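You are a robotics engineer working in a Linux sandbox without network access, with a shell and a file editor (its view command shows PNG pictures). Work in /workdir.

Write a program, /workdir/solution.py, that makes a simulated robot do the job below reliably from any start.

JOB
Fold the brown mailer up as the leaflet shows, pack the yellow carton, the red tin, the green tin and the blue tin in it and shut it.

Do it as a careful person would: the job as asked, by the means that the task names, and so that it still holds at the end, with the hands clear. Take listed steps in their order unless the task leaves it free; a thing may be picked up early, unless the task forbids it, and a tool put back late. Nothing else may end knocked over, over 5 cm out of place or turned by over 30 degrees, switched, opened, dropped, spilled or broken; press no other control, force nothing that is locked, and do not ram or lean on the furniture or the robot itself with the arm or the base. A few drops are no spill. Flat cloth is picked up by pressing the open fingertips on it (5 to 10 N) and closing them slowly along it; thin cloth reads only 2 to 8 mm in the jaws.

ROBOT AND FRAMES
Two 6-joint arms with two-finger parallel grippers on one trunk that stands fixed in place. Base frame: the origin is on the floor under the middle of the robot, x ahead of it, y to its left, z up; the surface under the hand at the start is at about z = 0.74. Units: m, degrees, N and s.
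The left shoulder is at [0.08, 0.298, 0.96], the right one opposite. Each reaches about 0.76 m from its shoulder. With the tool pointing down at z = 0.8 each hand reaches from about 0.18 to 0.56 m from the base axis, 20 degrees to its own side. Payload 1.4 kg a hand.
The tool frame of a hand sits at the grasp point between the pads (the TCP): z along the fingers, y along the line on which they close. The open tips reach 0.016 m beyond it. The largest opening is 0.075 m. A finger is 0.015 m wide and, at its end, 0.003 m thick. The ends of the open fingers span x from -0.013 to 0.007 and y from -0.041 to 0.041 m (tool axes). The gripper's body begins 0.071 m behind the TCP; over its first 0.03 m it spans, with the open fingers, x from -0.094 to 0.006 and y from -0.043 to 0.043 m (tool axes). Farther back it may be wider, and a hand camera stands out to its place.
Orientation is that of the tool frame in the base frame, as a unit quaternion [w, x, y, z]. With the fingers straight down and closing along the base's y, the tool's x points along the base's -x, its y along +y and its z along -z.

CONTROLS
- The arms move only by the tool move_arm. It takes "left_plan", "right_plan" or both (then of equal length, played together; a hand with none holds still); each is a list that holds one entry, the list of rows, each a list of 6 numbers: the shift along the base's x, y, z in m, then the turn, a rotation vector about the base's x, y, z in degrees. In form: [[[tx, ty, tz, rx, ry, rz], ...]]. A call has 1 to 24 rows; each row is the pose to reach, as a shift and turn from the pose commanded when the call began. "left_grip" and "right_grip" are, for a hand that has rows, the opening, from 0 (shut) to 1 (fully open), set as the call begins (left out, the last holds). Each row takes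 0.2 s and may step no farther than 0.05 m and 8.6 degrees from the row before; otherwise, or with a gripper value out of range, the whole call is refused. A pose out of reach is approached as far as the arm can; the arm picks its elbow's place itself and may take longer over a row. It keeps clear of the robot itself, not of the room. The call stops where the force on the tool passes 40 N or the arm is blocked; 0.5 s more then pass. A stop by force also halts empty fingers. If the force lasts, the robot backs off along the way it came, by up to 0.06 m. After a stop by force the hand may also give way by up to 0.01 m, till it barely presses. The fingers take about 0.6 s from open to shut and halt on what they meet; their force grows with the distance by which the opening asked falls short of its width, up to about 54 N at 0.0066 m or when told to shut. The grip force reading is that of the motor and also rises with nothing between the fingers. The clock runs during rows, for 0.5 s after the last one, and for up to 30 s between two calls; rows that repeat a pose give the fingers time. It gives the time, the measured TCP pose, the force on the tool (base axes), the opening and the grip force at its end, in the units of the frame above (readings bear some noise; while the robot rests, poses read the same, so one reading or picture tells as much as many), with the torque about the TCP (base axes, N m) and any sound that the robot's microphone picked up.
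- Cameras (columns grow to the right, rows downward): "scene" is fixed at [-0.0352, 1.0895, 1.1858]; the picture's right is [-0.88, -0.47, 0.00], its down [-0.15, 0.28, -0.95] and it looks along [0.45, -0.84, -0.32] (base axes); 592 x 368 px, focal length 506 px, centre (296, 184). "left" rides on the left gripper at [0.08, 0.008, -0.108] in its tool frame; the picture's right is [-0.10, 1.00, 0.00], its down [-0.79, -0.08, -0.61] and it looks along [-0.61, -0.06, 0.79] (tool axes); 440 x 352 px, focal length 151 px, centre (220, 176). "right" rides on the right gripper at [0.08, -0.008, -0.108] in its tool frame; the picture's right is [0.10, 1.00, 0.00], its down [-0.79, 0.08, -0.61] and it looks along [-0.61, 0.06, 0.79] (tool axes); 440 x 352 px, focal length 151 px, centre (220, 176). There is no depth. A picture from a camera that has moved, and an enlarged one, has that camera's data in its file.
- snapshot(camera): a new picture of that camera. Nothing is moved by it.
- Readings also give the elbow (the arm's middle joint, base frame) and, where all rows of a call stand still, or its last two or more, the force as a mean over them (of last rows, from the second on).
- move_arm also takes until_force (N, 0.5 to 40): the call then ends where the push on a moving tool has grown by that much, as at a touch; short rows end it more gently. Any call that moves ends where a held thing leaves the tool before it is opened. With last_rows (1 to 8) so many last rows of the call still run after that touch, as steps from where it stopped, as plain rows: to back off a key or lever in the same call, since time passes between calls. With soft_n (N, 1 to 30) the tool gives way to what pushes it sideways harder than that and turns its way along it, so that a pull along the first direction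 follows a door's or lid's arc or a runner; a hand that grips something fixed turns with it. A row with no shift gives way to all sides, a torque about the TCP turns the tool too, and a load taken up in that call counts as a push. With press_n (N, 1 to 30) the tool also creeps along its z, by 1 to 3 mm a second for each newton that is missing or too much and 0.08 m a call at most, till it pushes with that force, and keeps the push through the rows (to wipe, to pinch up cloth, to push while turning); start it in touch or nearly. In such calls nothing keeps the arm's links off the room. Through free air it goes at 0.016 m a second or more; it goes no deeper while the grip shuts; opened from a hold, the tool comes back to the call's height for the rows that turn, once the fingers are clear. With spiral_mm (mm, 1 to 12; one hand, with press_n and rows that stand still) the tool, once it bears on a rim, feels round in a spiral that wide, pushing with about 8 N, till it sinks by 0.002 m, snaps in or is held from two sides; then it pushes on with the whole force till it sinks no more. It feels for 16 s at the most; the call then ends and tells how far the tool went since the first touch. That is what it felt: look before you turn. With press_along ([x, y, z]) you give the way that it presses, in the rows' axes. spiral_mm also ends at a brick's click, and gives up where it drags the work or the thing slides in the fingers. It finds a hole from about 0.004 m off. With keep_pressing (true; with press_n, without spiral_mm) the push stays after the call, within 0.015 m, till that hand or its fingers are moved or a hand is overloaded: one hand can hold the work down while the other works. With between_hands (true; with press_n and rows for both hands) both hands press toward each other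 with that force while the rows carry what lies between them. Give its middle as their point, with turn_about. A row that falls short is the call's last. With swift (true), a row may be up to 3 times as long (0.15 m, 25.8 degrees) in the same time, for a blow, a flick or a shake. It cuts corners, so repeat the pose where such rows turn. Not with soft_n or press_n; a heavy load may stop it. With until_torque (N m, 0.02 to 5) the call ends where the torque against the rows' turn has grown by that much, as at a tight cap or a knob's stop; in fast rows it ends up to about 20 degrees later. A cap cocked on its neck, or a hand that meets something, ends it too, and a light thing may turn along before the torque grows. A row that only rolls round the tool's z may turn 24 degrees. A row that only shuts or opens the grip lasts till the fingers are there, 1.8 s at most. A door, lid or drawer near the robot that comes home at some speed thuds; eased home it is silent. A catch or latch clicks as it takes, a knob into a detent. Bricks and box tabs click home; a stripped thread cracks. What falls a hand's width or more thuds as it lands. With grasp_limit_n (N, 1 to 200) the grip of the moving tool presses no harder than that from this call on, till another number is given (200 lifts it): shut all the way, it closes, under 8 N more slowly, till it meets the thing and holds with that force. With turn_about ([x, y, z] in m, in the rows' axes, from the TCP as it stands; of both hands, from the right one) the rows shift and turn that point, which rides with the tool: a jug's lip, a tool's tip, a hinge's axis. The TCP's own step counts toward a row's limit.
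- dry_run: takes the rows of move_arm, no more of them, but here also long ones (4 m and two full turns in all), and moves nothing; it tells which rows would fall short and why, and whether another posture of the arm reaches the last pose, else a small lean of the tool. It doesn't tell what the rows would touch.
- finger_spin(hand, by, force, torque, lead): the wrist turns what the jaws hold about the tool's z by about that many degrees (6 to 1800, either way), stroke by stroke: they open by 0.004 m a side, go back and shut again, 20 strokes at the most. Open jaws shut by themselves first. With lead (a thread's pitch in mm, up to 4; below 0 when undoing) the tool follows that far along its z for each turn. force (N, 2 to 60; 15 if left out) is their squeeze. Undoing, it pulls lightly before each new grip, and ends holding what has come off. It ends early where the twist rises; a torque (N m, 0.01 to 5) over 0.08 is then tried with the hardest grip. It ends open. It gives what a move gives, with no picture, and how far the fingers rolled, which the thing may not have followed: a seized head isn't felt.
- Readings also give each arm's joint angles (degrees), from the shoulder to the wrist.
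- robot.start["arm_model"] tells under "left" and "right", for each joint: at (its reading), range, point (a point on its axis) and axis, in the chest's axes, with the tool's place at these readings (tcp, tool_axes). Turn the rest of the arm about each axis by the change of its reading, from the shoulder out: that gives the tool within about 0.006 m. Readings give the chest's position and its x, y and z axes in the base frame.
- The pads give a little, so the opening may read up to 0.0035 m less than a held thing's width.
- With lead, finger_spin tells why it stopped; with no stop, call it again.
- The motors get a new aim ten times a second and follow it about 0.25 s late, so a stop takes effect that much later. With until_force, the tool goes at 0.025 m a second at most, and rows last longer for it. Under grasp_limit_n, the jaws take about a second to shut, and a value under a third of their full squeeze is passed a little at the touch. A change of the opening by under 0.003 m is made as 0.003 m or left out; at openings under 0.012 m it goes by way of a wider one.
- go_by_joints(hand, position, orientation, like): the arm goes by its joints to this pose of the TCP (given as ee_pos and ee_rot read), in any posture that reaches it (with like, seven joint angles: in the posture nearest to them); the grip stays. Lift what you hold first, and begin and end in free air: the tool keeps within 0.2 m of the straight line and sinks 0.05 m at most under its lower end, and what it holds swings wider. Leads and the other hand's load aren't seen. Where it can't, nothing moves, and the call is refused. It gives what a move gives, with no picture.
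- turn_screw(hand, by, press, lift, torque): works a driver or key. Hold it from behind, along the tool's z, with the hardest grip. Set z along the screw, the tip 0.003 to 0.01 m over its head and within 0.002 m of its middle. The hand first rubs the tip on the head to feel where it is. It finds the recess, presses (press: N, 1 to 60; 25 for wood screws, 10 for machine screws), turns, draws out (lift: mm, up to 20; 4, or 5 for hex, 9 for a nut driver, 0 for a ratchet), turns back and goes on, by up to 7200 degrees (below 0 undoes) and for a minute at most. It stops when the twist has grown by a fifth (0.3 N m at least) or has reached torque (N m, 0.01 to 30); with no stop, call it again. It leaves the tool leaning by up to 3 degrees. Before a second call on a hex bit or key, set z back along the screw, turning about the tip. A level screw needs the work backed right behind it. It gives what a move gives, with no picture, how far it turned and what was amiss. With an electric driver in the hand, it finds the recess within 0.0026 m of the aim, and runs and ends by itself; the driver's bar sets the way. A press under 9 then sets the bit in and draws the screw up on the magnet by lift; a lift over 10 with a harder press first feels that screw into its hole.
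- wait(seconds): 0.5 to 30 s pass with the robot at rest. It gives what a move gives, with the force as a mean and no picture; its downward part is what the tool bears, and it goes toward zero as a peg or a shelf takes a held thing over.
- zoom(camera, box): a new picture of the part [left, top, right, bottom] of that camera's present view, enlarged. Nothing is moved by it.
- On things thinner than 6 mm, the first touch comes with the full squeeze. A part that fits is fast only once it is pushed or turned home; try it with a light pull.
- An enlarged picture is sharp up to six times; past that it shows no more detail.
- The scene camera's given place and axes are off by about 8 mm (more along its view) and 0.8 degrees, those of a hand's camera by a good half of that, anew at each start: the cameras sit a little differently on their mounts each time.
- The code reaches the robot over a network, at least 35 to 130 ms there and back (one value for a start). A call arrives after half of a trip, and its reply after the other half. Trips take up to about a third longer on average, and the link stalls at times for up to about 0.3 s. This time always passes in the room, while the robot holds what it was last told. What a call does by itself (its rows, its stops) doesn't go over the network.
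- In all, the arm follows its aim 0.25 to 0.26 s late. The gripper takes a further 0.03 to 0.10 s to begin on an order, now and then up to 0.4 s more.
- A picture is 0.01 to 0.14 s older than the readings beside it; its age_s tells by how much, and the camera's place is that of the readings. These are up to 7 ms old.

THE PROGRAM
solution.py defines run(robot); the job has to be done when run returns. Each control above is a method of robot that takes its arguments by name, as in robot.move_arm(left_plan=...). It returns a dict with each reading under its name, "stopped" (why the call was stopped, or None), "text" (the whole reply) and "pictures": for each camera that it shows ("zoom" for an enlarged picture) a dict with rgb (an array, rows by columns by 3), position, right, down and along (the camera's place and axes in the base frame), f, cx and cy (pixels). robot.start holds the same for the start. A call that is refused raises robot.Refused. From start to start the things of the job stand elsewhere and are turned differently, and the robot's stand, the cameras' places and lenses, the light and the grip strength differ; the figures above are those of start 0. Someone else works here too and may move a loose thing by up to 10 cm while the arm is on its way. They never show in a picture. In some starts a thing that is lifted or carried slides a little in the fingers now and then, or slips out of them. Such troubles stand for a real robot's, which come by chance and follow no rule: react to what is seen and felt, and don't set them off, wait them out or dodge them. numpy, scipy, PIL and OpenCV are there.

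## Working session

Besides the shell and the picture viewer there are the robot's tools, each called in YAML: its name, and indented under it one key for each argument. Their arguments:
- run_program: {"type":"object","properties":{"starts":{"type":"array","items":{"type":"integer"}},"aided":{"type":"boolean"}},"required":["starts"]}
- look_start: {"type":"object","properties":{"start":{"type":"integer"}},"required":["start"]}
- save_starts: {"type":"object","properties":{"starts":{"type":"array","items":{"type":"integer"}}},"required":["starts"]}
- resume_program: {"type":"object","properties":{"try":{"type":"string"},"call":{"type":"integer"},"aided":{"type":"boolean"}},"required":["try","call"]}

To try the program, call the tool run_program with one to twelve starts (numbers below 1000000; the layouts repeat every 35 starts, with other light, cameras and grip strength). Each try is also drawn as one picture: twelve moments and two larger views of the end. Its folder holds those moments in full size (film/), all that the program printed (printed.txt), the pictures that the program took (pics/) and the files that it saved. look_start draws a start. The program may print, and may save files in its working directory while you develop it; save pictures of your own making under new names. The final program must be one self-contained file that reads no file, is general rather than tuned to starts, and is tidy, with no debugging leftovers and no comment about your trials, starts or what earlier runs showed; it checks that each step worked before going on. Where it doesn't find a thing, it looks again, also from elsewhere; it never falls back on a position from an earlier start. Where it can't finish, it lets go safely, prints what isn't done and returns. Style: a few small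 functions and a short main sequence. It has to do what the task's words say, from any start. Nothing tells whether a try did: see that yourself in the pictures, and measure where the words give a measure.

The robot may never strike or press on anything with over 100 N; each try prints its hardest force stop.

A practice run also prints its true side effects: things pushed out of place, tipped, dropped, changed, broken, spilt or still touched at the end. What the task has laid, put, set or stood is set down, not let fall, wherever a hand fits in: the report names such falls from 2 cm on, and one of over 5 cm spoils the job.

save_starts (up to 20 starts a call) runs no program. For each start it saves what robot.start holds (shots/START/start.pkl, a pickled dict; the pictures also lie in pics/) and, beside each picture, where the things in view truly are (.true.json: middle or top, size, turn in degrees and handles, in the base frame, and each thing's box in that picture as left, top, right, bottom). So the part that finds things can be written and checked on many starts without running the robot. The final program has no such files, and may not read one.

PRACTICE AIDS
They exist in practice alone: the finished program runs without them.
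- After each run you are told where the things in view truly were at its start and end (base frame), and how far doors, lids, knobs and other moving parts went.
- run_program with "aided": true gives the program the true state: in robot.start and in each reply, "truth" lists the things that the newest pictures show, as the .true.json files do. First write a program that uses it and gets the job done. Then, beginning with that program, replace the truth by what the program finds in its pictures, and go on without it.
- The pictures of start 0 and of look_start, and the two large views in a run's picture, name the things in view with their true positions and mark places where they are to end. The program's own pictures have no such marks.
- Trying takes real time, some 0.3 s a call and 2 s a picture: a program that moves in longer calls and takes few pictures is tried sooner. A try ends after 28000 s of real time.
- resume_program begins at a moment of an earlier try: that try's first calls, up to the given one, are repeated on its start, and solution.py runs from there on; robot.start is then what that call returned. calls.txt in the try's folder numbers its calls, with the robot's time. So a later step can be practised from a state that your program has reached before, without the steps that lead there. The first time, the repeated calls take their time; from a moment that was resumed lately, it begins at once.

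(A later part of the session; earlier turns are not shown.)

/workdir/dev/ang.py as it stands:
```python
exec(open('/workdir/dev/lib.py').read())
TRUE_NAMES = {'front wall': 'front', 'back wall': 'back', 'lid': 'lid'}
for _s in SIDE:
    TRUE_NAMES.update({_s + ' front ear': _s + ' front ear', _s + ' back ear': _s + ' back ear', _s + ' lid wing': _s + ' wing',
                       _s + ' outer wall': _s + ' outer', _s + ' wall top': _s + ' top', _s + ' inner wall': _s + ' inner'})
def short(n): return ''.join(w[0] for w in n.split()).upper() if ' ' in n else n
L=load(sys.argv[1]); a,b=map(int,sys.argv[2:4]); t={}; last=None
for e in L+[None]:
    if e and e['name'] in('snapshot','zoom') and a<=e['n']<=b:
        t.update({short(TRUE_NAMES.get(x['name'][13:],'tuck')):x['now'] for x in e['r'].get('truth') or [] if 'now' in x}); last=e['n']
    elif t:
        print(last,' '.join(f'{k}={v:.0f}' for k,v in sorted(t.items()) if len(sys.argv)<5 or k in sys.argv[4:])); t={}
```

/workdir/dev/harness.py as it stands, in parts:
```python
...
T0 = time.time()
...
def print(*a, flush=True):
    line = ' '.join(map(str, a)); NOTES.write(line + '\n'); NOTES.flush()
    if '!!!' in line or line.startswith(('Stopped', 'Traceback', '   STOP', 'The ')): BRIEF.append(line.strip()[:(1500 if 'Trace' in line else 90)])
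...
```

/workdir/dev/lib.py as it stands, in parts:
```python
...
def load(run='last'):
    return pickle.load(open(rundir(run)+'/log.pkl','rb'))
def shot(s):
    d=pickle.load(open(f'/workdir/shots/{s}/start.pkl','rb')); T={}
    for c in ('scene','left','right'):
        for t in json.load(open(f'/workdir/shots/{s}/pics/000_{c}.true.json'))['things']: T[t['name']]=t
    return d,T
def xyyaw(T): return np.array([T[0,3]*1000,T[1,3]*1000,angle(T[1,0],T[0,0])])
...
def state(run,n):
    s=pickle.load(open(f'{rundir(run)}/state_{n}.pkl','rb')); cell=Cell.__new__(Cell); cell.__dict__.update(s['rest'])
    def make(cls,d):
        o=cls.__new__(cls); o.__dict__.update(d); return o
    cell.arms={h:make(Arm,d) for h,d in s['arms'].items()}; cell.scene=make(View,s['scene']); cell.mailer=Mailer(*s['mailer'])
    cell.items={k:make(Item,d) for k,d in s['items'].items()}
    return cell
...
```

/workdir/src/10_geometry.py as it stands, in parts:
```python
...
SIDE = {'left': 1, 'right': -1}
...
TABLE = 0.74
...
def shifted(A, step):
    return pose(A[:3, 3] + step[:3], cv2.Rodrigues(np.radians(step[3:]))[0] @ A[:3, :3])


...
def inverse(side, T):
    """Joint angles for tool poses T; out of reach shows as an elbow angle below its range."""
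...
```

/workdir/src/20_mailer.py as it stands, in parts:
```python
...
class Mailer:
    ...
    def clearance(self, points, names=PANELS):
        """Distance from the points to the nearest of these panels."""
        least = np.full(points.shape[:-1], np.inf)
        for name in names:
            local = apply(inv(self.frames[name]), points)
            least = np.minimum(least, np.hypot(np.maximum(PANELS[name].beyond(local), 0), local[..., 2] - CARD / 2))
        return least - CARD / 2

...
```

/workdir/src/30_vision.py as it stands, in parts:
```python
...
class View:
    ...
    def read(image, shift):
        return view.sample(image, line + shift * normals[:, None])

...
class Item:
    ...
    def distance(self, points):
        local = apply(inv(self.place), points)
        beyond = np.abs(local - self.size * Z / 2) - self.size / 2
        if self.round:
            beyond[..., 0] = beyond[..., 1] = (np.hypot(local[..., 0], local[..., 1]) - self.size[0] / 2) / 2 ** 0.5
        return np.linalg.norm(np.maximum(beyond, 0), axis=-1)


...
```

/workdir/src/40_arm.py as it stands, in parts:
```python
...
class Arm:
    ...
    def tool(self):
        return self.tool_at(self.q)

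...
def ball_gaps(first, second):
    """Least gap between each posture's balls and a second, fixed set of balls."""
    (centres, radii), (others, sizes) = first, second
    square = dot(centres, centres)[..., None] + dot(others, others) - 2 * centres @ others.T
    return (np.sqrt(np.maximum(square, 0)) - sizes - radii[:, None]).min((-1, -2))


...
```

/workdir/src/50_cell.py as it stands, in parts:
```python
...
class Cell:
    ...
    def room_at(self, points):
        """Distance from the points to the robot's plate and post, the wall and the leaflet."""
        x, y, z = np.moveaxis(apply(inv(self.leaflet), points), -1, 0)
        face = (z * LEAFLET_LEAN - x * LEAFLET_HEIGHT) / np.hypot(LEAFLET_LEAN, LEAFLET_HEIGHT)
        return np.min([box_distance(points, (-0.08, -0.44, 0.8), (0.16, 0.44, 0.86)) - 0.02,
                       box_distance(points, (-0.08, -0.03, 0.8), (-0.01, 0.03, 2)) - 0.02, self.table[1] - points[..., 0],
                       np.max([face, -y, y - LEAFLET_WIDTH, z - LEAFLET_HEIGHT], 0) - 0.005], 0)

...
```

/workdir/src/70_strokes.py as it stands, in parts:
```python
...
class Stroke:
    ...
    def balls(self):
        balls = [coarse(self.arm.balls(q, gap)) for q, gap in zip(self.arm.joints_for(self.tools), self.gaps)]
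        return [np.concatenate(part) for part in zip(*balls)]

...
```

View /workdir/runs/075_start8/film.png

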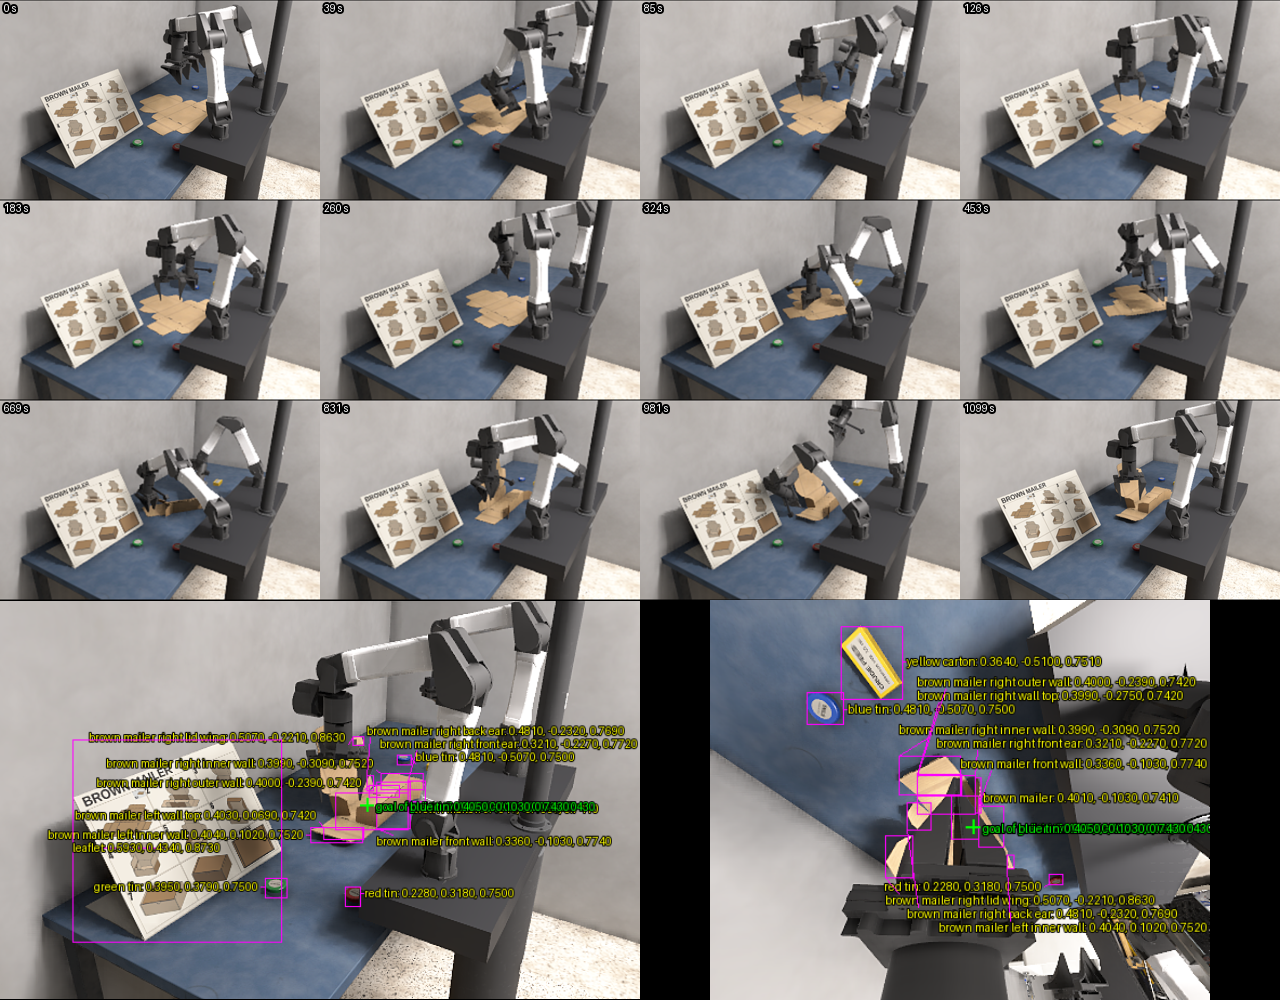

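```bash
cd /workdir && cat > /tmp/t.py <<'EOF'
exec(open('/workdir/dev/lib.py').read())
L=load('075_start8'); cell=state('075_start8',593); arm=cell.arms['right']
print(cell.table, xyyaw(cell.leaflet), {k:xyyaw(v.place) for k,v in cell.items.items()})
for e in L:
    if 604<=e['n']<=611:
        r=e['r']; print(e['n'],e['name'],r['stopped'],r['t'],r['right_ee_pos'],r['right_joint angles'],r['right_wrist_force'],r['right_wrist_torque'], r['right_elbow'])
        arm.read(r); c,rad=arm.balls(arm.q); print('  q',arm.q,'z',arm.tool[:3,2],'x',arm.tool[:3,0])
        for nm,g in (('table',c[:,2]-TABLE-rad),('mailer',cell.mailer.clearance(c)-rad),('room',cell.room_at(c)-rad),*[(k,i.distance(c)-rad) for k,i in cell.items.items()]):
            i=g.argmin(); print('    ',nm,round(g[i]*1000),i,len(g),c[i],rad[i])
        o=cell.arms['left']; o.read(r); print('     other',ball_gaps(arm.balls(arm.q),o.balls(o.q)))
        if e['n']==605:
            print(np.array(e['kw']['right_plan'][0]))
EOF
python3 /tmp/t.py; grep -n "^60[5-9]\|^ *60[5-9]" runs/075_start8/calls.txt | cut -c1-600
```

```text
(np.float64(0.12000000000000038), np.float64(0.7600000000000009)) [472.79 193.66  -6.  ] {'red tin': array([228.73, 316.51,  -4.46]), 'green tin': array([397.64, 372.88,  -1.53]), 'yellow carton': array([ 342.76, -518.92,   90.49]), 'blue tin': array([ 465.45, -521.61,    7.63])}
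604 move_arm None 1072.8 [0.2921, -0.3889, 0.9796] [-11.7, -8.0, 0.0, 112.0, 70.2, 89.6, -70.5] [1.2, -0.2, -0.3] [0.02, 0.04, -0.05] [0.044, -0.2969, 1.2207]
  q [-11.62  -7.9  111.86  70.32  89.58 -70.47] z [ 0.01 -0.   -1.  ] x [-0.57 -0.82 -0.  ]
     table 221 0 129 [ 0.24 -0.37  0.96] 0.002
     mailer 169 2 129 [ 0.24 -0.36  0.96] 0.002
     room 106 0 129 [ 0.24 -0.37  0.96] 0.002
     red tin 633 115 129 [ 0.07 -0.3   1.04] 0.042
     green tin 701 46 129 [ 0.28 -0.3   1.03] 0.011
     yellow carton 211 47 129 [ 0.3  -0.42  0.96] 0.002
     blue tin 265 49 129 [ 0.3  -0.41  0.96] 0.002
     other 0.2135573676582734
605 move_arm stopped in row 24 (right hand): the force on the tool passed its limit at 174 N (the readings are from after the stop); the commanded pose is now the measured one 1079.0 [0.5545, -0.2998, 0.775] [-17.7, 95.4, 0.0, 13.6, 79.1, 27.5, 9.6] [-12.2, -14.1, 6.6] [-1.1, -0.52, -0.47] [0.3289, -0.3862, 0.935]
  q [-17.77  93.94  16.63  77.35  27.55   9.79] z [ 0.2   0.87 -0.45] x [-0.83  0.39  0.4 ]
     table 8 103 129 [ 0.58 -0.42  0.76] 0.014
     mailer 67 50 129 [ 0.55 -0.3   0.78] 0.002
     room 33 115 129 [ 0.15 -0.33  0.95] 0.042
     red tin 616 115 129 [ 0.15 -0.33  0.95] 0.042
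     green tin 661 0 129 [ 0.55 -0.3   0.78] 0.002
     yellow carton 149 121 129 [ 0.4  -0.42  0.93] 0.037
     blue tin 77 108 129 [ 0.55 -0.47  0.84] 0.031
     other 0.17791429943787818
[[  0.02   0.     0.     1.39  -1.85  -3.99]
 [  0.04   0.     0.     3.04  -3.19  -7.92]
 [  0.06   0.01   0.01   4.78  -4.42 -11.8 ]
 [  0.08   0.01   0.01   6.62  -5.56 -15.64]
 [  0.1    0.01   0.01   8.56  -6.58 -19.44]
 [  0.12   0.02   0.01  10.58  -7.49 -23.19]
 [  0.14   0.02   0.01  12.68  -8.28 -26.9 ]
 [  0.16   0.03   0.    14.86  -8.95 -30.56]
 [  0.18   0.03   0.    17.11  -9.49 -34.18]
 [  0.2    0.04  -0.    19.42  -9.89 -37.74]
 [  0.22   0.04  -0.01  21.8  -10.16 -41.25]
 [  0.24   0.05  -0.01  24.22 -10.29 -44.7 ]
 [  0.25   0.05  -0.02  26.69 -10.27 -48.1 ]
 [  0.25   0.06  -0.04  27.59  -5.83 -51.14]
 [  0.25   0.06  -0.06  28.36  -1.35 -54.26]
 [  0.25   0.06  -0.08  29.01   3.16 -57.45]
 [  0.25   0.07  -0.1   29.51   7.71 -60.69]
 [  0.25   0.07  -0.12  29.88  12.3  -63.99]
 [  0.24   0.07  -0.14  30.1   16.92 -67.34]
 [  0.24   0.08  -0.16  30.18  21.57 -70.74]
 [  0.23   0.08  -0.18  30.1   26.25 -74.16]
 [  0.22   0.12  -0.2   29.11  32.2  -73.28]
 [  0.21   0.13  -0.21  28.68  34.16 -73.01]
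 [  0.21   0.13  -0.21  28.68  34.16 -73.01]]
606 move_arm None 1080.0 [0.5551, -0.2981, 0.7765] [-17.4, 95.9, 0.0, 11.6, 80.1, 28.6, 9.6] [-1.0, 1.4, -2.9] [0.09, 0.01, 0.02] [0.33, -0.3842, 0.9331]
  q [-17.37  94.8   13.78  79.15  28.65   9.51] z [ 0.18  0.86 -0.47] x [-0.83  0.39  0.39]
     table 12 103 129 [ 0.59 -0.41  0.77] 0.014
     mailer 66 50 129 [ 0.54 -0.3   0.78] 0.002
     room 32 115 129 [ 0.15 -0.33  0.95] 0.042
     red tin 615 115 129 [ 0.15 -0.33  0.95] 0.042
     green tin 659 0 129 [ 0.55 -0.3   0.78] 0.002
     yellow carton 149 121 129 [ 0.4  -0.41  0.93] 0.037
     blue tin 82 108 129 [ 0.55 -0.47  0.84] 0.031
     other 0.17649740689695584
607 move_arm None 1081.7 [0.5397, -0.3375, 0.8042] [-21.7, 89.6, 0.0, 16.6, 85.9, 31.4, 1.4] [-2.2, 1.1, 3.0] [0.0, -0.15, -0.02] [0.3239, -0.405, 0.962]
  q [-21.73  91.    13.78  87.4   31.3    1.18] z [ 0.2   0.85 -0.5 ] x [-0.85  0.4   0.34]
     table 47 103 129 [ 0.57 -0.45  0.8 ] 0.014
     mailer 69 47 129 [ 0.53 -0.33  0.8 ] 0.002
     room 37 115 129 [ 0.15 -0.34  0.96] 0.042
     red tin 624 115 129 [ 0.15 -0.34  0.96] 0.042
     green tin 694 0 129 [ 0.53 -0.33  0.81] 0.002
     yellow carton 148 110 129 [ 0.43 -0.41  0.9 ] 0.022
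     blue tin 89 97 129 [ 0.53 -0.43  0.82] 0.014
     other 0.19055087694826464
608 move_arm None 1083.7 [0.5634, -0.3463, 0.7937] [-21.6, 88.0, 0.0, 19.8, 74.5, 31.3, 1.6] [-4.5, 6.5, -0.4] [-0.49, -1.43, -0.03] [0.324, -0.4049, 0.969]
  q [-21.66  87.64  20.55  74.05  31.39   1.71] z [ 0.28  0.81 -0.52] x [-0.89  0.42  0.18]
     table 47 103 129 [ 0.59 -0.46  0.8 ] 0.014
     mailer 83 94 129 [ 0.53 -0.43  0.81] 0.014
     room 41 115 129 [ 0.15 -0.34  0.96] 0.042
     red tin 625 115 129 [ 0.15 -0.34  0.96] 0.042
     green tin 707 0 129 [ 0.55 -0.34  0.79] 0.002
     yellow carton 131 110 129 [ 0.44 -0.42  0.88] 0.022
     blue tin 88 94 129 [ 0.53 -0.43  0.81] 0.014
     other 0.2437928851801213
609 move_arm stopped in row 2 (right hand): the force on the tool passed its limit at 45 N (the readings are from after the stop); the commanded pose is now the measured one 1085.7 [0.5564, -0.3404, 0.7926] [-23.2, 88.6, 0.0, 27.6, 70.3, 17.4, -2.6] [-25.5, 16.1, -1.3] [-0.04, 0.1, 0.04] [0.3211, -0.4121, 0.9669]
  q [-23.19  88.03  28.67  69.54  17.44  -2.38] z [ 0.34  0.89 -0.29] x [-0.89  0.41  0.19]
     table 26 103 129 [ 0.59 -0.46  0.78] 0.014
     mailer 72 94 129 [ 0.52 -0.43  0.79] 0.014
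     room 41 115 129 [ 0.15 -0.34  0.96] 0.042
     red tin 628 115 129 [ 0.15 -0.34  0.96] 0.042
     green tin 701 0 129 [ 0.55 -0.34  0.79] 0.002
     yellow carton 102 110 129 [ 0.43 -0.42  0.85] 0.022
     blue tin 57 108 129 [ 0.53 -0.52  0.84] 0.031
     other 0.24743611651905362
610 move_arm None 1089.1 [0.5622, -0.3429, 0.8003] [-23.2, 87.8, 0.0, 27.1, 69.3, 17.2, -2.4] [5.9, -4.5, -3.5] [0.07, -0.04, 0.03] [0.3211, -0.412, 0.9701]
  q [-23.2   87.96  26.62  69.59  17.31  -2.48] z [ 0.35  0.89 -0.29] x [-0.9   0.41  0.16]
     table 36 103 129 [ 0.59 -0.46  0.79] 0.014
     mailer 79 94 129 [ 0.53 -0.43  0.8 ] 0.014
     room 41 115 129 [ 0.15 -0.34  0.96] 0.042
     red tin 628 115 129 [ 0.15 -0.34  0.96] 0.042
     green tin 705 0 129 [ 0.56 -0.34  0.8 ] 0.002
     yellow carton 106 110 129 [ 0.43 -0.42  0.85] 0.022
     blue tin 67 108 129 [ 0.54 -0.52  0.85] 0.031
     other 0.3384250411881769
611 move_arm stopped in row 2 (right hand): the force on the tool passed its limit at 40 N (the readings are from after the stop); the commanded pose is now the measured one 1090.2 [0.5577, -0.3423, 0.8047] [-23.1, 86.6, 0.0, 27.7, 71.6, 19.1, -2.7] [7.1, -4.4, -3.0] [-0.06, 0.07, 0.03] [0.321, -0.411, 0.976]
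  q [-23.13  86.65  27.5   71.79  19.12  -2.83] z [ 0.34  0.88 -0.32] x [-0.9   0.41  0.18]
     table 41 103 129 [ 0.59 -0.46  0.8 ] 0.014
     mailer 76 94 129 [ 0.52 -0.43  0.81] 0.014
     room 43 115 129 [ 0.15 -0.34  0.96] 0.042
     red tin 628 115 129 [ 0.15 -0.34  0.96] 0.042
     green tin 704 0 129 [ 0.55 -0.34  0.81] 0.002
     yellow carton 113 110 129 [ 0.43 -0.42  0.86] 0.022
     blue tin 73 107 129 [ 0.54 -0.49  0.84] 0.031
     other 0.3376924188659721
605:605 1079.0 s move_arm
606:606 1080.0 s move_arm
607:607 1081.7 s move_arm
608:608 1083.7 s move_arm
609:609 1085.7 s move_arm
```

```bash
cd /workdir && cat > /tmp/t.py <<'EOF'
exec(open('/workdir/dev/lib.py').read())
L=load('075_start8'); cell=state('075_start8',593); arm=cell.arms['right']
E={e['n']:e for e in L}
arm.read(E[604]['r']); T0=arm.reading
for row in E[605]['kw']['right_plan'][0]: print(inverse(-1,shifted(T0,np.array(row))))
print(shot(8)[0]['arm_model']['right'])
# statistics over all runs: force reading in free air vs elbow and wrist angles
import collections
rows=[]
for d in glob.glob('/workdir/runs/075_*'):
    for e in pickle.load(open(d+'/log.pkl','rb')):
        r=e['r']
        if e['name']=='move_arm' and r['stopped'] and 'force' in r['stopped']:
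            h='left' if 'left hand' in r['stopped'] else 'right'
            print(d[-8:],e['n'],h,r['stopped'][11:90],r[h+'_joint angles'])
EOF
python3 /tmp/t.py
```

```text
[-11.52  -4.5  108.36  68.81  88.32 -66.22]
[-11.28  -0.79 103.95  68.34  87.02 -61.84]
[-11.05   2.93  99.53  67.87  85.71 -57.47]
[-10.82   6.65  95.11  67.41  84.41 -53.1 ]
[-10.59  10.36  90.7   66.94  83.1  -48.74]
[-10.36  14.08  86.27  66.49  81.8  -44.38]
[-10.14  17.8   81.85  66.03  80.49 -40.02]
[ -9.91  21.51  77.43  65.58  79.18 -35.66]
[ -9.69  25.23  73.    65.13  77.87 -31.31]
[ -9.47  28.94  68.58  64.69  76.56 -26.97]
[ -9.26  32.66  64.15  64.25  75.24 -22.62]
[ -9.04  36.37  59.72  63.81  73.92 -18.28]
[ -8.82  40.08  55.3   63.38  72.6  -13.94]
[ -9.19  44.47  52.45  65.52  70.99 -11.66]
[-9.55 48.86 49.6  67.66 69.37 -9.37]
[-9.91 53.26 46.73 69.81 67.75 -7.09]
[-10.28  57.67  43.84  71.98  66.13  -4.81]
[-10.64  62.09  40.93  74.16  64.5   -2.54]
[-11.01  66.53  37.98  76.35  62.88  -0.26]
[-11.37  70.99  34.99  78.57  61.26   2.01]
[-11.74  75.48  31.93  80.83  59.64   4.28]
[-8.41 79.81 31.09 81.53 57.42  5.6 ]
[-7.31 81.26 30.8  81.76 56.67  6.04]
[-7.31 81.26 30.8  81.76 56.67  6.04]
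{'at': [33.71, 20.55, 0.0, 80.56, 78.46, 89.64, 33.56], 'range': [[-148.0, 173.0], [-88.0, 118.0], [0.0, 0.0], [2.0, 175.0], [-88.0, 88.0], [2.0, 178.0], [-118.0, 118.0]], 'point': [[0.06, -0.3, -0.0409], [0.0766, -0.2889, 0.0], [0.0766, -0.2889, 0.0], [0.1537, -0.2374, 0.2472], [0.3633, -0.0976, 0.2588], [0.3967, -0.0754, 0.1851], [0.3639, -0.097, 0.1495]], 'axis': [[0.0, 0.0, 1.0], [-0.555, 0.8318, 0.0], [0.0, 0.0, 0.0], [-0.555, 0.8318, 0.0], [-0.555, 0.8318, 0.0], [-0.8318, -0.555, -0.0074], [0.0027, 0.0093, -1.0]], 'slides': [False, False, False, False, False, False, False], 'tcp': [0.3202, -0.0959, 0.0184], 'tool_axes': [[-1.0, -0.0026, -0.0027], [-0.0027, 1.0, 0.0093], [0.0027, 0.0093, -1.0]]}
5_start4 197 right row 1 (right hand): the force on the tool passed its limit at 40 N (the reading [3.0, 34.2, 0.0, 119.1, 3.6, 111.7, 45.0]
5_start4 862 left row 2 (left hand): the force on the tool passed its limit at 47 N (the readings [33.0, 29.8, 0.0, 111.9, 22.2, 71.6, 33.3]
5_start4 962 left row 2 (left hand): the force on the tool passed its limit at 43 N (the readings [33.8, 29.1, 0.0, 112.9, 21.1, 71.1, 34.9]
5_start4 1092 left row 2 (left hand): the force on the tool passed its limit at 50 N (the readings [40.1, 31.9, 0.0, 108.8, 17.8, 79.5, 40.5]
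5_start2 233 right row 1 (right hand): the force on the tool passed its limit at 40 N (the reading [0.4, 34.7, 0.0, 118.5, 2.6, 111.2, 40.5]
5_start2 314 right row 1 (right hand): the force on the tool passed its limit at 40 N (the reading [44.8, 37.1, 0.0, 109.4, 34.4, 91.9, -1.6]
5_start8 256 right row 3 (right hand): the force on the tool passed its limit at 40 N (the reading [36.1, 39.8, 0.0, 104.6, 37.3, 66.1, -18.3]
5_start8 605 right row 24 (right hand): the force on the tool passed its limit at 174 N (the readi [-17.7, 95.4, 0.0, 13.6, 79.1, 27.5, 9.6]
5_start8 609 right row 2 (right hand): the force on the tool passed its limit at 45 N (the reading [-23.2, 88.6, 0.0, 27.6, 70.3, 17.4, -2.6]
5_start8 611 right row 2 (right hand): the force on the tool passed its limit at 40 N (the reading [-23.1, 86.6, 0.0, 27.7, 71.6, 19.1, -2.7]
5_start9 238 right row 3 (right hand): the force on the tool passed its limit at 40 N (the reading [35.5, 40.8, 0.0, 102.9, 42.7, 66.5, -19.6]
5_start9 492 right row 3 (right hand): the force on the tool passed its limit at 41 N (the reading [10.3, 24.3, 0.0, 130.3, 11.1, 99.6, 5.8]
5_start9 810 left row 2 (left hand): the force on the tool passed its limit at 45 N (the readings [34.7, 34.6, 0.0, 103.0, 29.0, 68.1, 30.9]
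5_start6 220 right row 1 (right hand): the force on the tool passed its limit at 40 N (the reading [3.8, 33.5, 0.0, 119.6, -0.5, 112.7, 35.7]
5_start6 786 left row 2 (left hand): the force on the tool passed its limit at 43 N (the readings [32.0, 35.9, 0.0, 100.7, 27.7, 71.8, 27.9]
5_start6 852 left row 2 (left hand): the force on the tool passed its limit at 51 N (the readings [35.6, 29.7, 0.0, 113.2, 14.1, 79.1, 36.8]
_start14 270 right row 3 (right hand): the force on the tool passed its limit at 40 N (the reading [34.9, 40.0, 0.0, 104.2, 40.6, 66.4, -16.0]
5_start3 1109 right row 11 (right hand): the force on the tool passed its limit at 66 N (the readin [12.2, 19.3, 0.0, 121.4, 40.1, 89.7, 74.8]
5_start1 287 right row 1 (right hand): the force on the tool passed its limit at 40 N (the reading [-5.9, 36.8, 0.0, 111.4, 11.5, 102.8, 36.5]
5_start1 1002 left row 2 (left hand): the force on the tool passed its limit at 48 N (the readings [34.3, 28.0, 0.0, 113.8, 15.5, 72.3, 36.7]
5_start1 1265 left row 2 (left hand): the force on the tool passed its limit at 46 N (the readings [39.7, 32.6, 0.0, 107.6, 17.2, 77.1, 43.4]
5_start5 196 right row 1 (right hand): the force on the tool passed its limit at 40 N (the reading [0.4, 33.8, 0.0, 120.6, 3.5, 110.8, 43.9]
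5_start5 697 right row 4 (right hand): the force on the tool passed its limit at 40 N (the reading [33.0, 34.4, 0.0, 114.9, 17.5, 109.9, 51.8]
_start10 130 right row 8 (right hand): the force on the tool passed its limit at 40 N (the reading [8.8, 26.6, 0.0, 128.8, 23.4, 90.1, 64.4]
```

```bash
cd /workdir && cat > /tmp/t.py <<'EOF'
exec(open('/workdir/dev/lib.py').read())
import re,collections
for d in sorted(glob.glob('/workdir/runs/075_*')):
    marks=[(int(m.group(1)),m.group(2)) for m in re.finditer(r'^== (\d+) (.*?)  \(real',open(d+'/notes.txt').read(),re.M)]
    low=collections.OrderedDict()
    for e in pickle.load(open(d+'/log.pkl','rb')):
        r=e['r']
        if e['name']=='move_arm':
            for h in SIDE:
                if h+'_plan' in e['kw']:
                    q=r[h+'_joint angles']
                    if q[3]<50:
                        k=([m for m in marks if m[0]<e['n']] or [(0,'cal')])[-1]
                        v=low.setdefault((k,h),[99,0]); v[0]=min(v[0],q[3]); v[1]=max(v[1],np.linalg.norm(r[h+'_wrist_force']))
    print(d[-8:],'; '.join(f'{k[0][0]} {k[0][1][:26]} {k[1][0]} {v[0]:.0f}/{v[1]:.0f}N' for k,v in low.items()))
EOF
python3 /tmp/t.py
```

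```text
5_start0 0 cal l 43/11N; 0 cal r 50/7N; 115 move yellow carton [200.1  l 39/15N; 358 fold up the back wall righ l 45/10N; 544 turn in the left back ear  l 45/3N
5_start1 0 cal l 42/8N; 0 cal r 43/8N; 69 move red tin [574.2 328.5  l 43/11N; 161 move yellow carton [ 608.1 r 42/12N; 183 move blue tin [ 495.3 -311 r 49/6N; 183 move blue tin [ 495.3 -311 l 48/13N; 440 fold up the back wall righ l 45/21N; 475 straighten the right wing  l 50/11N; 621 turn in the left back ear  l 44/10N; 690 turn in the right back ear r 48/8N; 949 set the front wall upright l 48/9N; 1013 bring [ 390. -110.    1.] l 47/18N
_start10 0 cal l 41/10N; 0 cal r 42/9N; 81 move blue tin [ 298.4 -233 l 41/14N; 595 turn in the left back ear  l 39/10N; 669 turn in the right back ear r 44/9N
_start14 0 cal r 39/10N; 115 move yellow carton [ 524.6 r 48/9N; 115 move yellow carton [ 524.6 l 38/15N; 376 fold up the back wall righ l 48/8N; 566 turn in the left back ear  l 36/12N; 638 turn in the right back ear r 40/10N
5_start2 0 cal l 48/5N; 104 move blue tin [ 263.8 -334 l 40/17N; 420 fold up the back wall righ l 47/18N; 607 set the back wall upright  r 35/11N
5_start3 96 move blue tin [ 504.1 -211 l 42/14N; 369 straighten the right wing  l 50/5N; 514 turn in the left back ear  l 42/7N; 581 turn in the right back ear r 41/10N
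5_start4 0 cal l 42/9N; 68 move yellow carton [ 615.4 r 49/8N; 92 move blue tin [ 482.4 -334 l 41/14N; 327 fold up the back wall righ l 48/8N; 508 turn in the left back ear  l 50/6N; 578 turn in the right back ear r 42/12N
5_start5 0 cal l 40/12N; 83 move blue tin [ 439.6 -413 l 38/19N; 373 fold up the back wall righ l 49/9N; 646 turn in the left back ear  l 50/8N; 764 bring [390. -70.   1.] l 43/16N; 868 turn in the right back ear r 42/9N; 1074 set the front wall upright l 49/9N
5_start6 0 cal l 43/9N; 0 cal r 45/10N; 109 move green tin [556.4 175. l 34/14N; 559 turn in the left back ear  l 45/8N; 661 turn in the right front ea l 46/4N; 864 bring [ 390. -110.    1.] l 34/11N
5_start7 0 cal l 41/7N; 59 move yellow carton [ 214.1 l 44/17N; 360 straighten the right wing  l 44/24N; 385 straighten the right wing  l 42/24N; 433 straighten the right wing  l 44/20N; 457 straighten the right wing  l 44/5N; 479 straighten the right wing  l 45/19N
5_start8 0 cal l 41/10N; 96 move blue tin [ 435.3 -355 r 42/11N; 96 move blue tin [ 435.3 -355 l 29/16N; 362 fold up the back wall righ l 40/22N; 465 pry up the left inner righ r 47/11N; 593 turn in the right back ear r 14/20N
5_start9 0 cal l 44/6N; 0 cal r 44/6N; 83 move blue tin [ 507.8 -202 r 43/9N; 83 move blue tin [ 507.8 -202 l 34/14N; 417 bring [390. -70.   1.] l 44/12N; 527 turn in the left back ear  l 43/8N
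```

```bash
cd /workdir && for s in 0 2; do echo S$s; grep -v -E "approach<|rehearsal" runs/075_start$s/notes.txt | cut -c1-200 | sed -n '/pry up the right wing/,$p' | head -64; done
```

```text
S0
== 209 pry up the right wing right 4  (real 231, waited 175)
   [236] inspect<do [392.1 -99.7 -41.2] err [-1.9  2.3  0.8] n941 s0.002 RW=14(15)
== 236 pry up the front right 11  (real 263, waited 205)
   [260] inspect<do [ 391.9 -100.4  -41.4] err [-1.1  0.6  0.6] n924 s0.002 front=5
   !!! NOT DONE pry up the front 260
== 260 pry up the front right 9  (real 286, waited 228)
   [284] inspect<do [ 391.1 -100.3  -41.2] err [-0.9 -0.3  0.8] n830 s0.002 front=20(23)
== 284 fold up the front wall left 6/9  (real 312, waited 251)
   [325] inspect<do [ 394.4 -101.4  -42.8] err [-0.6 -0.4  0.2] n1038 s0.002 front=86(88) LFE=-15(-14) RFE=-15(-14)
== 325 lift the lid right 12/8  (real 367, waited 304)
   [358] inspect<do [ 399.1 -102.9  -40.7] err [0.1 0.1 0.3] n785 s0.001 back=47(48) lid=3(1) RW=22(25)
== 358 fold up the back wall right 11/7  (real 413, waited 347)
   [395] inspect<do [391.9 -96.1 -43. ] err [-0.1 -0.1  0. ] n798 s0.002 back=88 LBE=-16 RBE=-17(-17) RW=19(19)
== 395 straighten the right wing right 12/7  (real 470, waited 402)
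   [428] inspect<do [391.5 -97.4 -43.1] err [-0.5 -0.4  0.9] n828 s0.001 RW=-3(-3)
== 428 bring [390. -70.   1.]  (real 557, waited 440)
   [459] inspect<bring [387.8 -69.8  -2.8] err [-0.2  0.2  0.2] n756 s0.002 
   [491] inspect<bring [391.6 -70.   -0.8] err [-0.4 -0.   0.2] n757 s0.002 
== 491 pry up the left inner left 7  (real 649, waited 501)
   [517] inspect<do [391.3 -67.7  -0.9] err [-0.7  0.3  0.1] n747 s0.002 LI=17(20)
== 517 pry up the right inner right 7  (real 684, waited 528)
   [544] inspect<do [391.3 -69.9  -0.9] err [-0.7  1.1  0.1] n702 s0.002 LI=16(20) RI=20(20)
== 544 turn in the left back ear left 8/5  (real 736, waited 554)
   [578] inspect<do [391.7 -70.7  -0.7] err [-0.3 -0.7  0.3] n684 s0.004 back=81 LBE=85(86) LW=-0(7) LI=15(20)
== 578 turn in the left front ear left 10/5  (real 802, waited 597)
   [609] inspect<do [392.5 -71.6  -0.7] err [ 0.5 -1.6  0.3] n705 s0.003 front=80 LFE=86(84) LW=-0(7) LI=15(20)
== 609 turn in the right back ear right 9/8  (real 862, waited 640)
   [645] inspect<do [392.2 -70.6  -0.7] err [-0.8  0.4  0.3] n699 s0.002 back=83 LW=-0(7) RBE=82(85) RW=5(10)
== 645 turn in the right front ear right 9/4  (real 934, waited 683)
   [679] inspect<do [393.8 -72.2  -0.7] err [-0.2 -0.2  0.3] n653 s0.003 front=75 LW=0(7) LI=15(20) RFE=89(85)
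== 679 set the front wall upright right 12/7  (real 1000, waited 731)
   [706] inspect<do [393.6 -73.1  -0.8] err [-0.4 -1.1  0.2] n819 s0.003 front=86 LW=0(7) LI=15(20)
== 706 raise the left side left 4/9  (real 1047, waited 771)
   [722] take<do [398.3 -67.6  -5.8] err [-1.7  1.4  0.2] n404 s0.002 front=83(88) lid=4(-0) RBE=81(85) RW=3(10)
   !!! withdraw left Failed('the mailer keeps moving')
   [731] inspect<do [399.1 -68.4  -5.8] err [-0.9  0.6  0.2] n758 s0.004 LW=0(7) LO=-1 LT=0(0) LI=18(19)
   !!! NOT DONE raise the left side 731
== 731 set the front wall upright right 12/1  (real 1086, waited 794)
   [763] inspect<do [399.3 -69.3  -5.8] err [-0.7 -0.3  0.2] n735 s0.004 front=85 LW=0(7)
== 763 bring [390. -70.   1.]  (real 1141, waited 836)
   [794] inspect<bring [396.6 -68.3  -0.6] err [-1.4  0.7  0.4] n827 s0.004 LW=0(7)
== 794 raise the left side left 4/3  (real 1173, waited 865)
   [813] take<do [397.3 -67.7  -1.8] err [-0.7  0.3  0.2] n483 s0.002 RBE=81(89) RW=-1(10)
   !!! withdraw left Failed('the card does not give way')
   [833] inspect<do [ 374.2 -121.6   10.5] err [ 0.2 -0.6  0.5] n577 s0.007 lid=-5(-0) LW=0(9) LO=34 LT=2 LI=14(20) RBE=80(85)
   !!! NOT DONE raise the left side 833
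== 833 bring [390. -70.   1.]  (real 1219, waited 906)
   [862] inspect<bring [389.1 -68.8   1.5] err [-0.9  0.2  0.5] n738 s0.008 LW=0(9) LI=15(20)
== 862 set the front wall upright right 12/8  (real 1255, waited 933)
   [891] inspect<do [389.  -68.5   1.5] err [-1.   0.5  0.5] n769 s0.003 front=87 LW=0(9) LI=15(20) RW=6(10)
== 891 raise the left side left 4/6  (real 1294, waited 971)
   [903] take<do [395.3 -65.7  -2. ] err [-0.7  0.3 -0. ] n405 s0.001 back=92(88) RBE=80(87) RW=0(10)
   [926] inspect<do [389.8 -91.1   4.4] err [-0.2 -1.1  0.4] n784 s0.003 LW=0(6) LO=33 LT=13(1) LI=19(20) RBE=81(85)
   !!! NOT DONE raise the left side 926
== 926 set the front wall upright right 12/4  (real 1353, waited 1023)
   [958] inspect<do [389.7 -91.    4.4] err [-0.3 -1.   0.4] n728 s0.003 front=86 lid=-4(-0) LW=0(6) LT=6(1) LI=12(20)
== 958 roll over the left side left -1/6  (real 1395, waited 1064)
   [974] take<do [390.8 -88.3   3.4] err [-0.2  0.7  0.4] n358 s0.001 RBE=82(89) RW=4(10)
   STOP 985 stopped in row 2 (left hand): the held thing left the tool; the commanded pose is now the measured one shove<roll_side<do
   SOUND 991 heard: click, click let_go<roll_side<do
   [1008] inspect<do [390.6 -97.7   1.5] err [-0.4 -0.7  0.5] n832 s0.002 LBE=81(90) LW=0(7) LO=88 LT=90(80) LI=90 RFE=86(77) RW=5(10)
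== 1008 raise the right side right 4/5  (real 1458, waited 1121)
   [1025] take<do [388.9 -97.7   0.7] err [-1.1  0.3 -0.3] n434 s0.001 LW=0(7) LT=90(80) LI=90(99) RFE=85(77)
   [1050] inspect<do [390.8 -96.    1.9] err [-1.2  0.  -0.1] n753 s0.003 LW=0(7) LT=90(80) LI=90(99) RW=7(11) RO=0 RT=33(2) RI=17(45)
S2
== 219 pry up the right wing right 4  (real 237, waited 178)
   STOP 233 stopped in row 1 (right hand): the force on the tool passed its limit at 40 N (the readings are from after the stop); the commande pry_up<do<attempt
   !!! withdraw right Failed('a hand bumped into something')
   [242] inspect<do [390.9 -99.1 -41.2] err [-3.1  9.9  0.8] n817 s0.003 RW=0(0)
   !!! NOT DONE pry up the right wing 242
== 242 pry up the right wing right 2  (real 257, waited 197)
   [270] inspect<do [389.7 -99.6 -41.3] err [-3.3  9.4  0.7] n871 s0.002 RW=8(8)
   !!! NOT DONE pry up the right wing 270
== 270 pry up the right wing right 3  (real 282, waited 220)
   [298] inspect<do [ 390.2 -101.7  -41.5] err [-3.8 10.3  1.5] n893 s0.003 RW=16(17)
== 298 pry up the front right 11  (real 308, waited 245)
   STOP 314 stopped in row 1 (right hand): the force on the tool passed its limit at 40 N (the readings are from after the stop); the commande pry_up<do<attempt
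   !!! withdraw right Failed('a hand bumped into something')
   [321] inspect<do [ 390.2 -101.9  -41.5] err [-2.8 10.1  1.5] n846 s0.002 front=0(0)
   !!! NOT DONE pry up the front 321
== 321 pry up the front right 9  (real 326, waited 261)
   [348] inspect<do [ 388.7 -100.4  -41.1] err [-3.3  9.6  0.9] n779 s0.002 front=15(18)
== 348 fold up the front wall left 6/9  (real 351, waited 284)
   [387] inspect<do [ 388.  -100.4  -41.7] err [-2.   7.6  1.3] n936 s0.002 front=89(92) LFE=-29(-29) RFE=-29(-29)
== 387 lift the lid right 12/5  (real 403, waited 334)
   [420] inspect<do [ 392.3 -100.6  -39.6] err [-1.7  8.4  1.4] n619 s0.001 back=48 lid=3(1) RW=21(26)
== 420 fold up the back wall right 12/7  (real 449, waited 377)
   [456] inspect<do [382.4 -89.6 -43.1] err [-1.6  8.4  0.9] n730 s0.002 back=88(89) LBE=-14 RBE=-14(-15) RW=23(24)
== 456 straighten the right wing right 12/6  (real 502, waited 425)
   [491] inspect<do [382.2 -90.5 -42.8] err [-1.8  8.5  1.2] n689 s0.002 RW=-1(-2)
== 491 bring [390. -70.   1.]  (real 617, waited 464)
   [523] inspect<bring [379.8 -73.7 -11.7] err [-2.2  9.3  1.3] n571 s0.001 
   [554] inspect<bring [388.1 -70.3  -1.2] err [-2.9  9.7  0.8] n688 s0.002 
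== 554 pry up the left inner left 7  (real 716, waited 528)
   [579] inspect<do [388.  -68.5  -1. ] err [-3.   8.5  1. ] n643 s0.002 LI=11(15)
== 579 pry up the right inner right 7  (real 748, waited 552)
   [607] inspect<do [388.  -71.6  -1.3] err [-3.   8.4  0.7] n659 s0.002 RI=13(14)
== 607 set the back wall upright right 3/7  (real 787, waited 580)
   [634] inspect<do [387.5 -70.9  -0.9] err [-3.5  9.1  1.1] n664 s0.002 back=87
== 634 turn in the left back ear left 6/6  (real 843, waited 620)
   [667] inspect<do [387.7 -70.8  -1.1] err [-3.3  8.2  0.9] n682 s0.002 back=80 LBE=83(84)
== 667 turn in the left front ear left 9/5  (real 922, waited 663)
   [699] inspect<do [388.3 -70.9  -1.2] err [-2.7  8.1  0.8] n677 s0.002 front=82 LFE=84(85)
== 699 turn in the right back ear right 9/8  (real 981, waited 707)
   [734] inspect<do [389.  -70.1  -0.9] err [-3.   9.9  1.1] n671 s0.002 back=81 LBE=81(84) RBE=85(87)
== 734 turn in the right front ear right 7/6  (real 1047, waited 749)
   [768] inspect<do [389.1 -70.8  -1. ] err [-2.9  9.2  1. ] n644 s0.002 front=82 LBE=81(84) LI=11(15) RFE=92
== 768 set the front wall upright left 12/7  (real 1099, waited 790)
   [798] inspect<do [388.7 -71.2  -0.9] err [-3.3  8.8  1.1] n715 s0.002 front=88 LBE=81(84)
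== 798 raise the left side left -1/6  (real 1143, waited 829)
   [816] take<do [387.7 -66.6  -1.4] err [-4.3 12.4  0.6] n324 s0.002 RBE=83(90)
   !!! withdraw left Failed('the card does not give way')
   [835] inspect<do [ 385.6 -109.1    3.6] err [-2.4  8.9  1.6] n667 s0.002 LBE=80(84) LO=35(34) LT=1(1) LI=13(20) RBE=83(87)
   !!! NOT DONE raise the left side 835
== 835 bring [390. -70.   1.]  (real 1209, waited 869)
   [865] inspect<bring [389.9 -69.2   1.4] err [-2.1  8.8  1.4] n725 s0.002 LBE=80(84) LI=14(20) RBE=82(87)
== 865 set the front wall upright right 12/8  (real 1247, waited 900)
   [893] inspect<do [389.8 -70.    1.4] err [-2.2  8.   1.4] n724 s0.002 front=86 LBE=80(84) LI=15(20)
== 893 raise the left side left -1/7  (real 1285, waited 936)
   [910] take<do [388.6 -64.2   0.7] err [-4.4 12.8  0.7] n312 s0.003 LBE=80(84) RBE=83(90)
   [932] inspect<do [388.2 -82.8   2.5] err [-2.8  8.2  1.5] n712 s0.002 LO=38(42) LT=15(1) LI=17(21)
== 932 roll over the left side left -3/7  (real 1338, waited 986)
   [946] take<do [387.1 -76.8   1.8] err [-3.9 13.2  0.8] n335 s0.003 front=79(88) LBE=80(85) RBE=83(90)
   [977] inspect<do [387.4 -88.6   2.7] err [-2.6  8.4  0.7] n737 s0.003 LBE=80(90) LO=88 LT=90(69) LI=90
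== 977 raise the right side right -6/5  (real 1393, waited 1037)
   [991] take<do [386.5 -89.6   1.8] err [-3.5  7.4  0.8] n321 s0.002 LO=90(83) LT=90(56) LI=90(74)
   [1015] inspect<do [396.8 -56.9   0.5] err [-4.2 24.1  0.5] n480 s0.012 LFE=90(85) LBE=90(84) LO=90(51) LT=90(53) LI=90(62) RW=25(47) RO=1 RT=0 RI=19(18)
   !!! NOT DONE raise the right side 1015
Stopped, as there is no room to raise the right side. Not done: folding the mailer, packing it, shutting it.
```

```bash
cd /workdir && grep -v -E "approach<|rehearsal" runs/075_start10/notes.txt | cut -c1-200 | sed -n '/turn in the right front/,$p' | head -24; python3 dev/ang.py 075_start10 730 1000 front back LO LT LI LFE LBE RFE RBE
```

```text
== 705 turn in the right front ear right 7/6  (real 1312, waited 687)
   [741] inspect<do [384.  -68.6  -1.4] err [-2.   1.4 -0.4] n788 s0.019 front=82 LW=-0(14) RFE=90
== 741 set the front wall upright left 12/7  (real 1358, waited 728)
   [772] inspect<do [383.5 -69.2  -1.3] err [-1.5  0.8 -0.3] n823 s0.023 front=87 LW=-0(14) RFE=87(82)
== 772 raise the left side left 4/2  (real 1405, waited 765)
   [809] inspect<do [379.5 -71.1  -1.4] err [-1.5 -0.1  0.6] n734 s0.032 LW=-0(14) LO=49(52) LT=28(35) LI=29(23) RFE=87(82)
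== 809 roll over the left side left -3/9  (real 1447, waited 804)
   [827] take<do [379.2 -70.2  -1.5] err [-1.8  0.8  0.5] n449 s0.011 RFE=88(82) RBE=81(89)
   [859] inspect<do [380.3 -71.2  -4.4] err [-0.7  0.8 -0.4] n698 s0.024 LW=-0(14) LO=53 LT=42(35) LI=85(67) RFE=85(68) RBE=81(85)
   !!! NOT DONE roll over the left side 859
== 859 set the front wall upright right 12/5  (real 1510, waited 860)
   [891] inspect<do [380.2 -71.4  -4.3] err [-0.8  0.6 -0.3] n756 s0.030 front=85 LFE=81(85) LW=-0(14) LI=80(67) RFE=82(68)
== 891 roll over the left side left -3/3  (real 1552, waited 900)
   [910] take<do [379.7 -71.7  -4.5] err [-1.3  1.3 -0.5] n352 s0.011 front=82(88) LBE=82(86) RFE=80(68) RBE=82(90)
   STOP 920 stopped in row 2 (left hand): the held thing left the tool; the commanded pose is now the measured one shove<roll_side<do
   STOP 923 stopped in row 2 (left hand): the held thing left the tool; the commanded pose is now the measured one shove<roll_side<do
   [947] inspect<do [385.1 -77.3  -4.6] err [-0.9 -0.3  0.4] n752 s0.023 LFE=77(86) LW=-0(11) LO=48(48) LT=28(35) LI=80(70)
   !!! NOT DONE roll over the left side 947
== 947 roll over the left side left -3/1  (real 1625, waited 969)
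   [960] take<do [385.4 -78.6  -4.8] err [-1.6 -0.6  0.2] n385 s0.009 front=86(89) back=92(89) lid=-7(-1) RBE=82(89)
   STOP 973 stopped in row 2 (left hand): the held thing left the tool; the commanded pose is now the measured one shove<roll_side<do
   STOP 974 stopped in row 1 (left hand): the held thing left the tool; the commanded pose is now the measured one shove<roll_side<do
   [993] inspect<do [389.1 -83.9  -5. ] err [-0.9  0.1 -0. ] n866 s0.024 LFE=77(86) LW=0(11) LO=50(50) LT=21(35) LI=86(74) RBE=81(85) RW=-5(-1)
   !!! NOT DONE roll over the left side 993
741 LBE=85 LFE=84 LI=21 LO=0 LT=0 RBE=85
746 LBE=85 LFE=84 LO=0 RBE=85 RFE=82 back=78 front=83
772 LBE=85 LFE=84 RBE=85 RFE=82
777 LBE=85 LFE=84 RBE=85 RFE=82 back=78 front=90
809 LBE=85 LFE=84 LI=23 LO=52 LT=35 RBE=85 RFE=82
814 RBE=85 RFE=82 back=79 front=80
827 LBE=85 RBE=89 RFE=82 back=87 front=80
859 LI=67 LT=35 RBE=85 RFE=68
865 LBE=85 LFE=84 LI=67 LO=52 LT=35 RBE=85 RFE=68 back=87 front=84
891 LBE=85 LFE=85 LI=67 LO=51 LT=35 RFE=68
897 RBE=85 RFE=68 back=87 front=88
910 LBE=86 RBE=90 RFE=68 back=89 front=88
947 LBE=86 LFE=86 LI=70 LO=48 LT=35 RBE=85
952 RBE=85 RFE=66 back=88 front=89
960 LBE=86 RBE=89 RFE=66 back=89 front=89
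993 LBE=85 LFE=86 LI=74 LO=50 LT=35 RBE=85 RFE=67
1000 LBE=85 LFE=86 LI=74 LO=50 RBE=85 RFE=67 back=88 front=89
```

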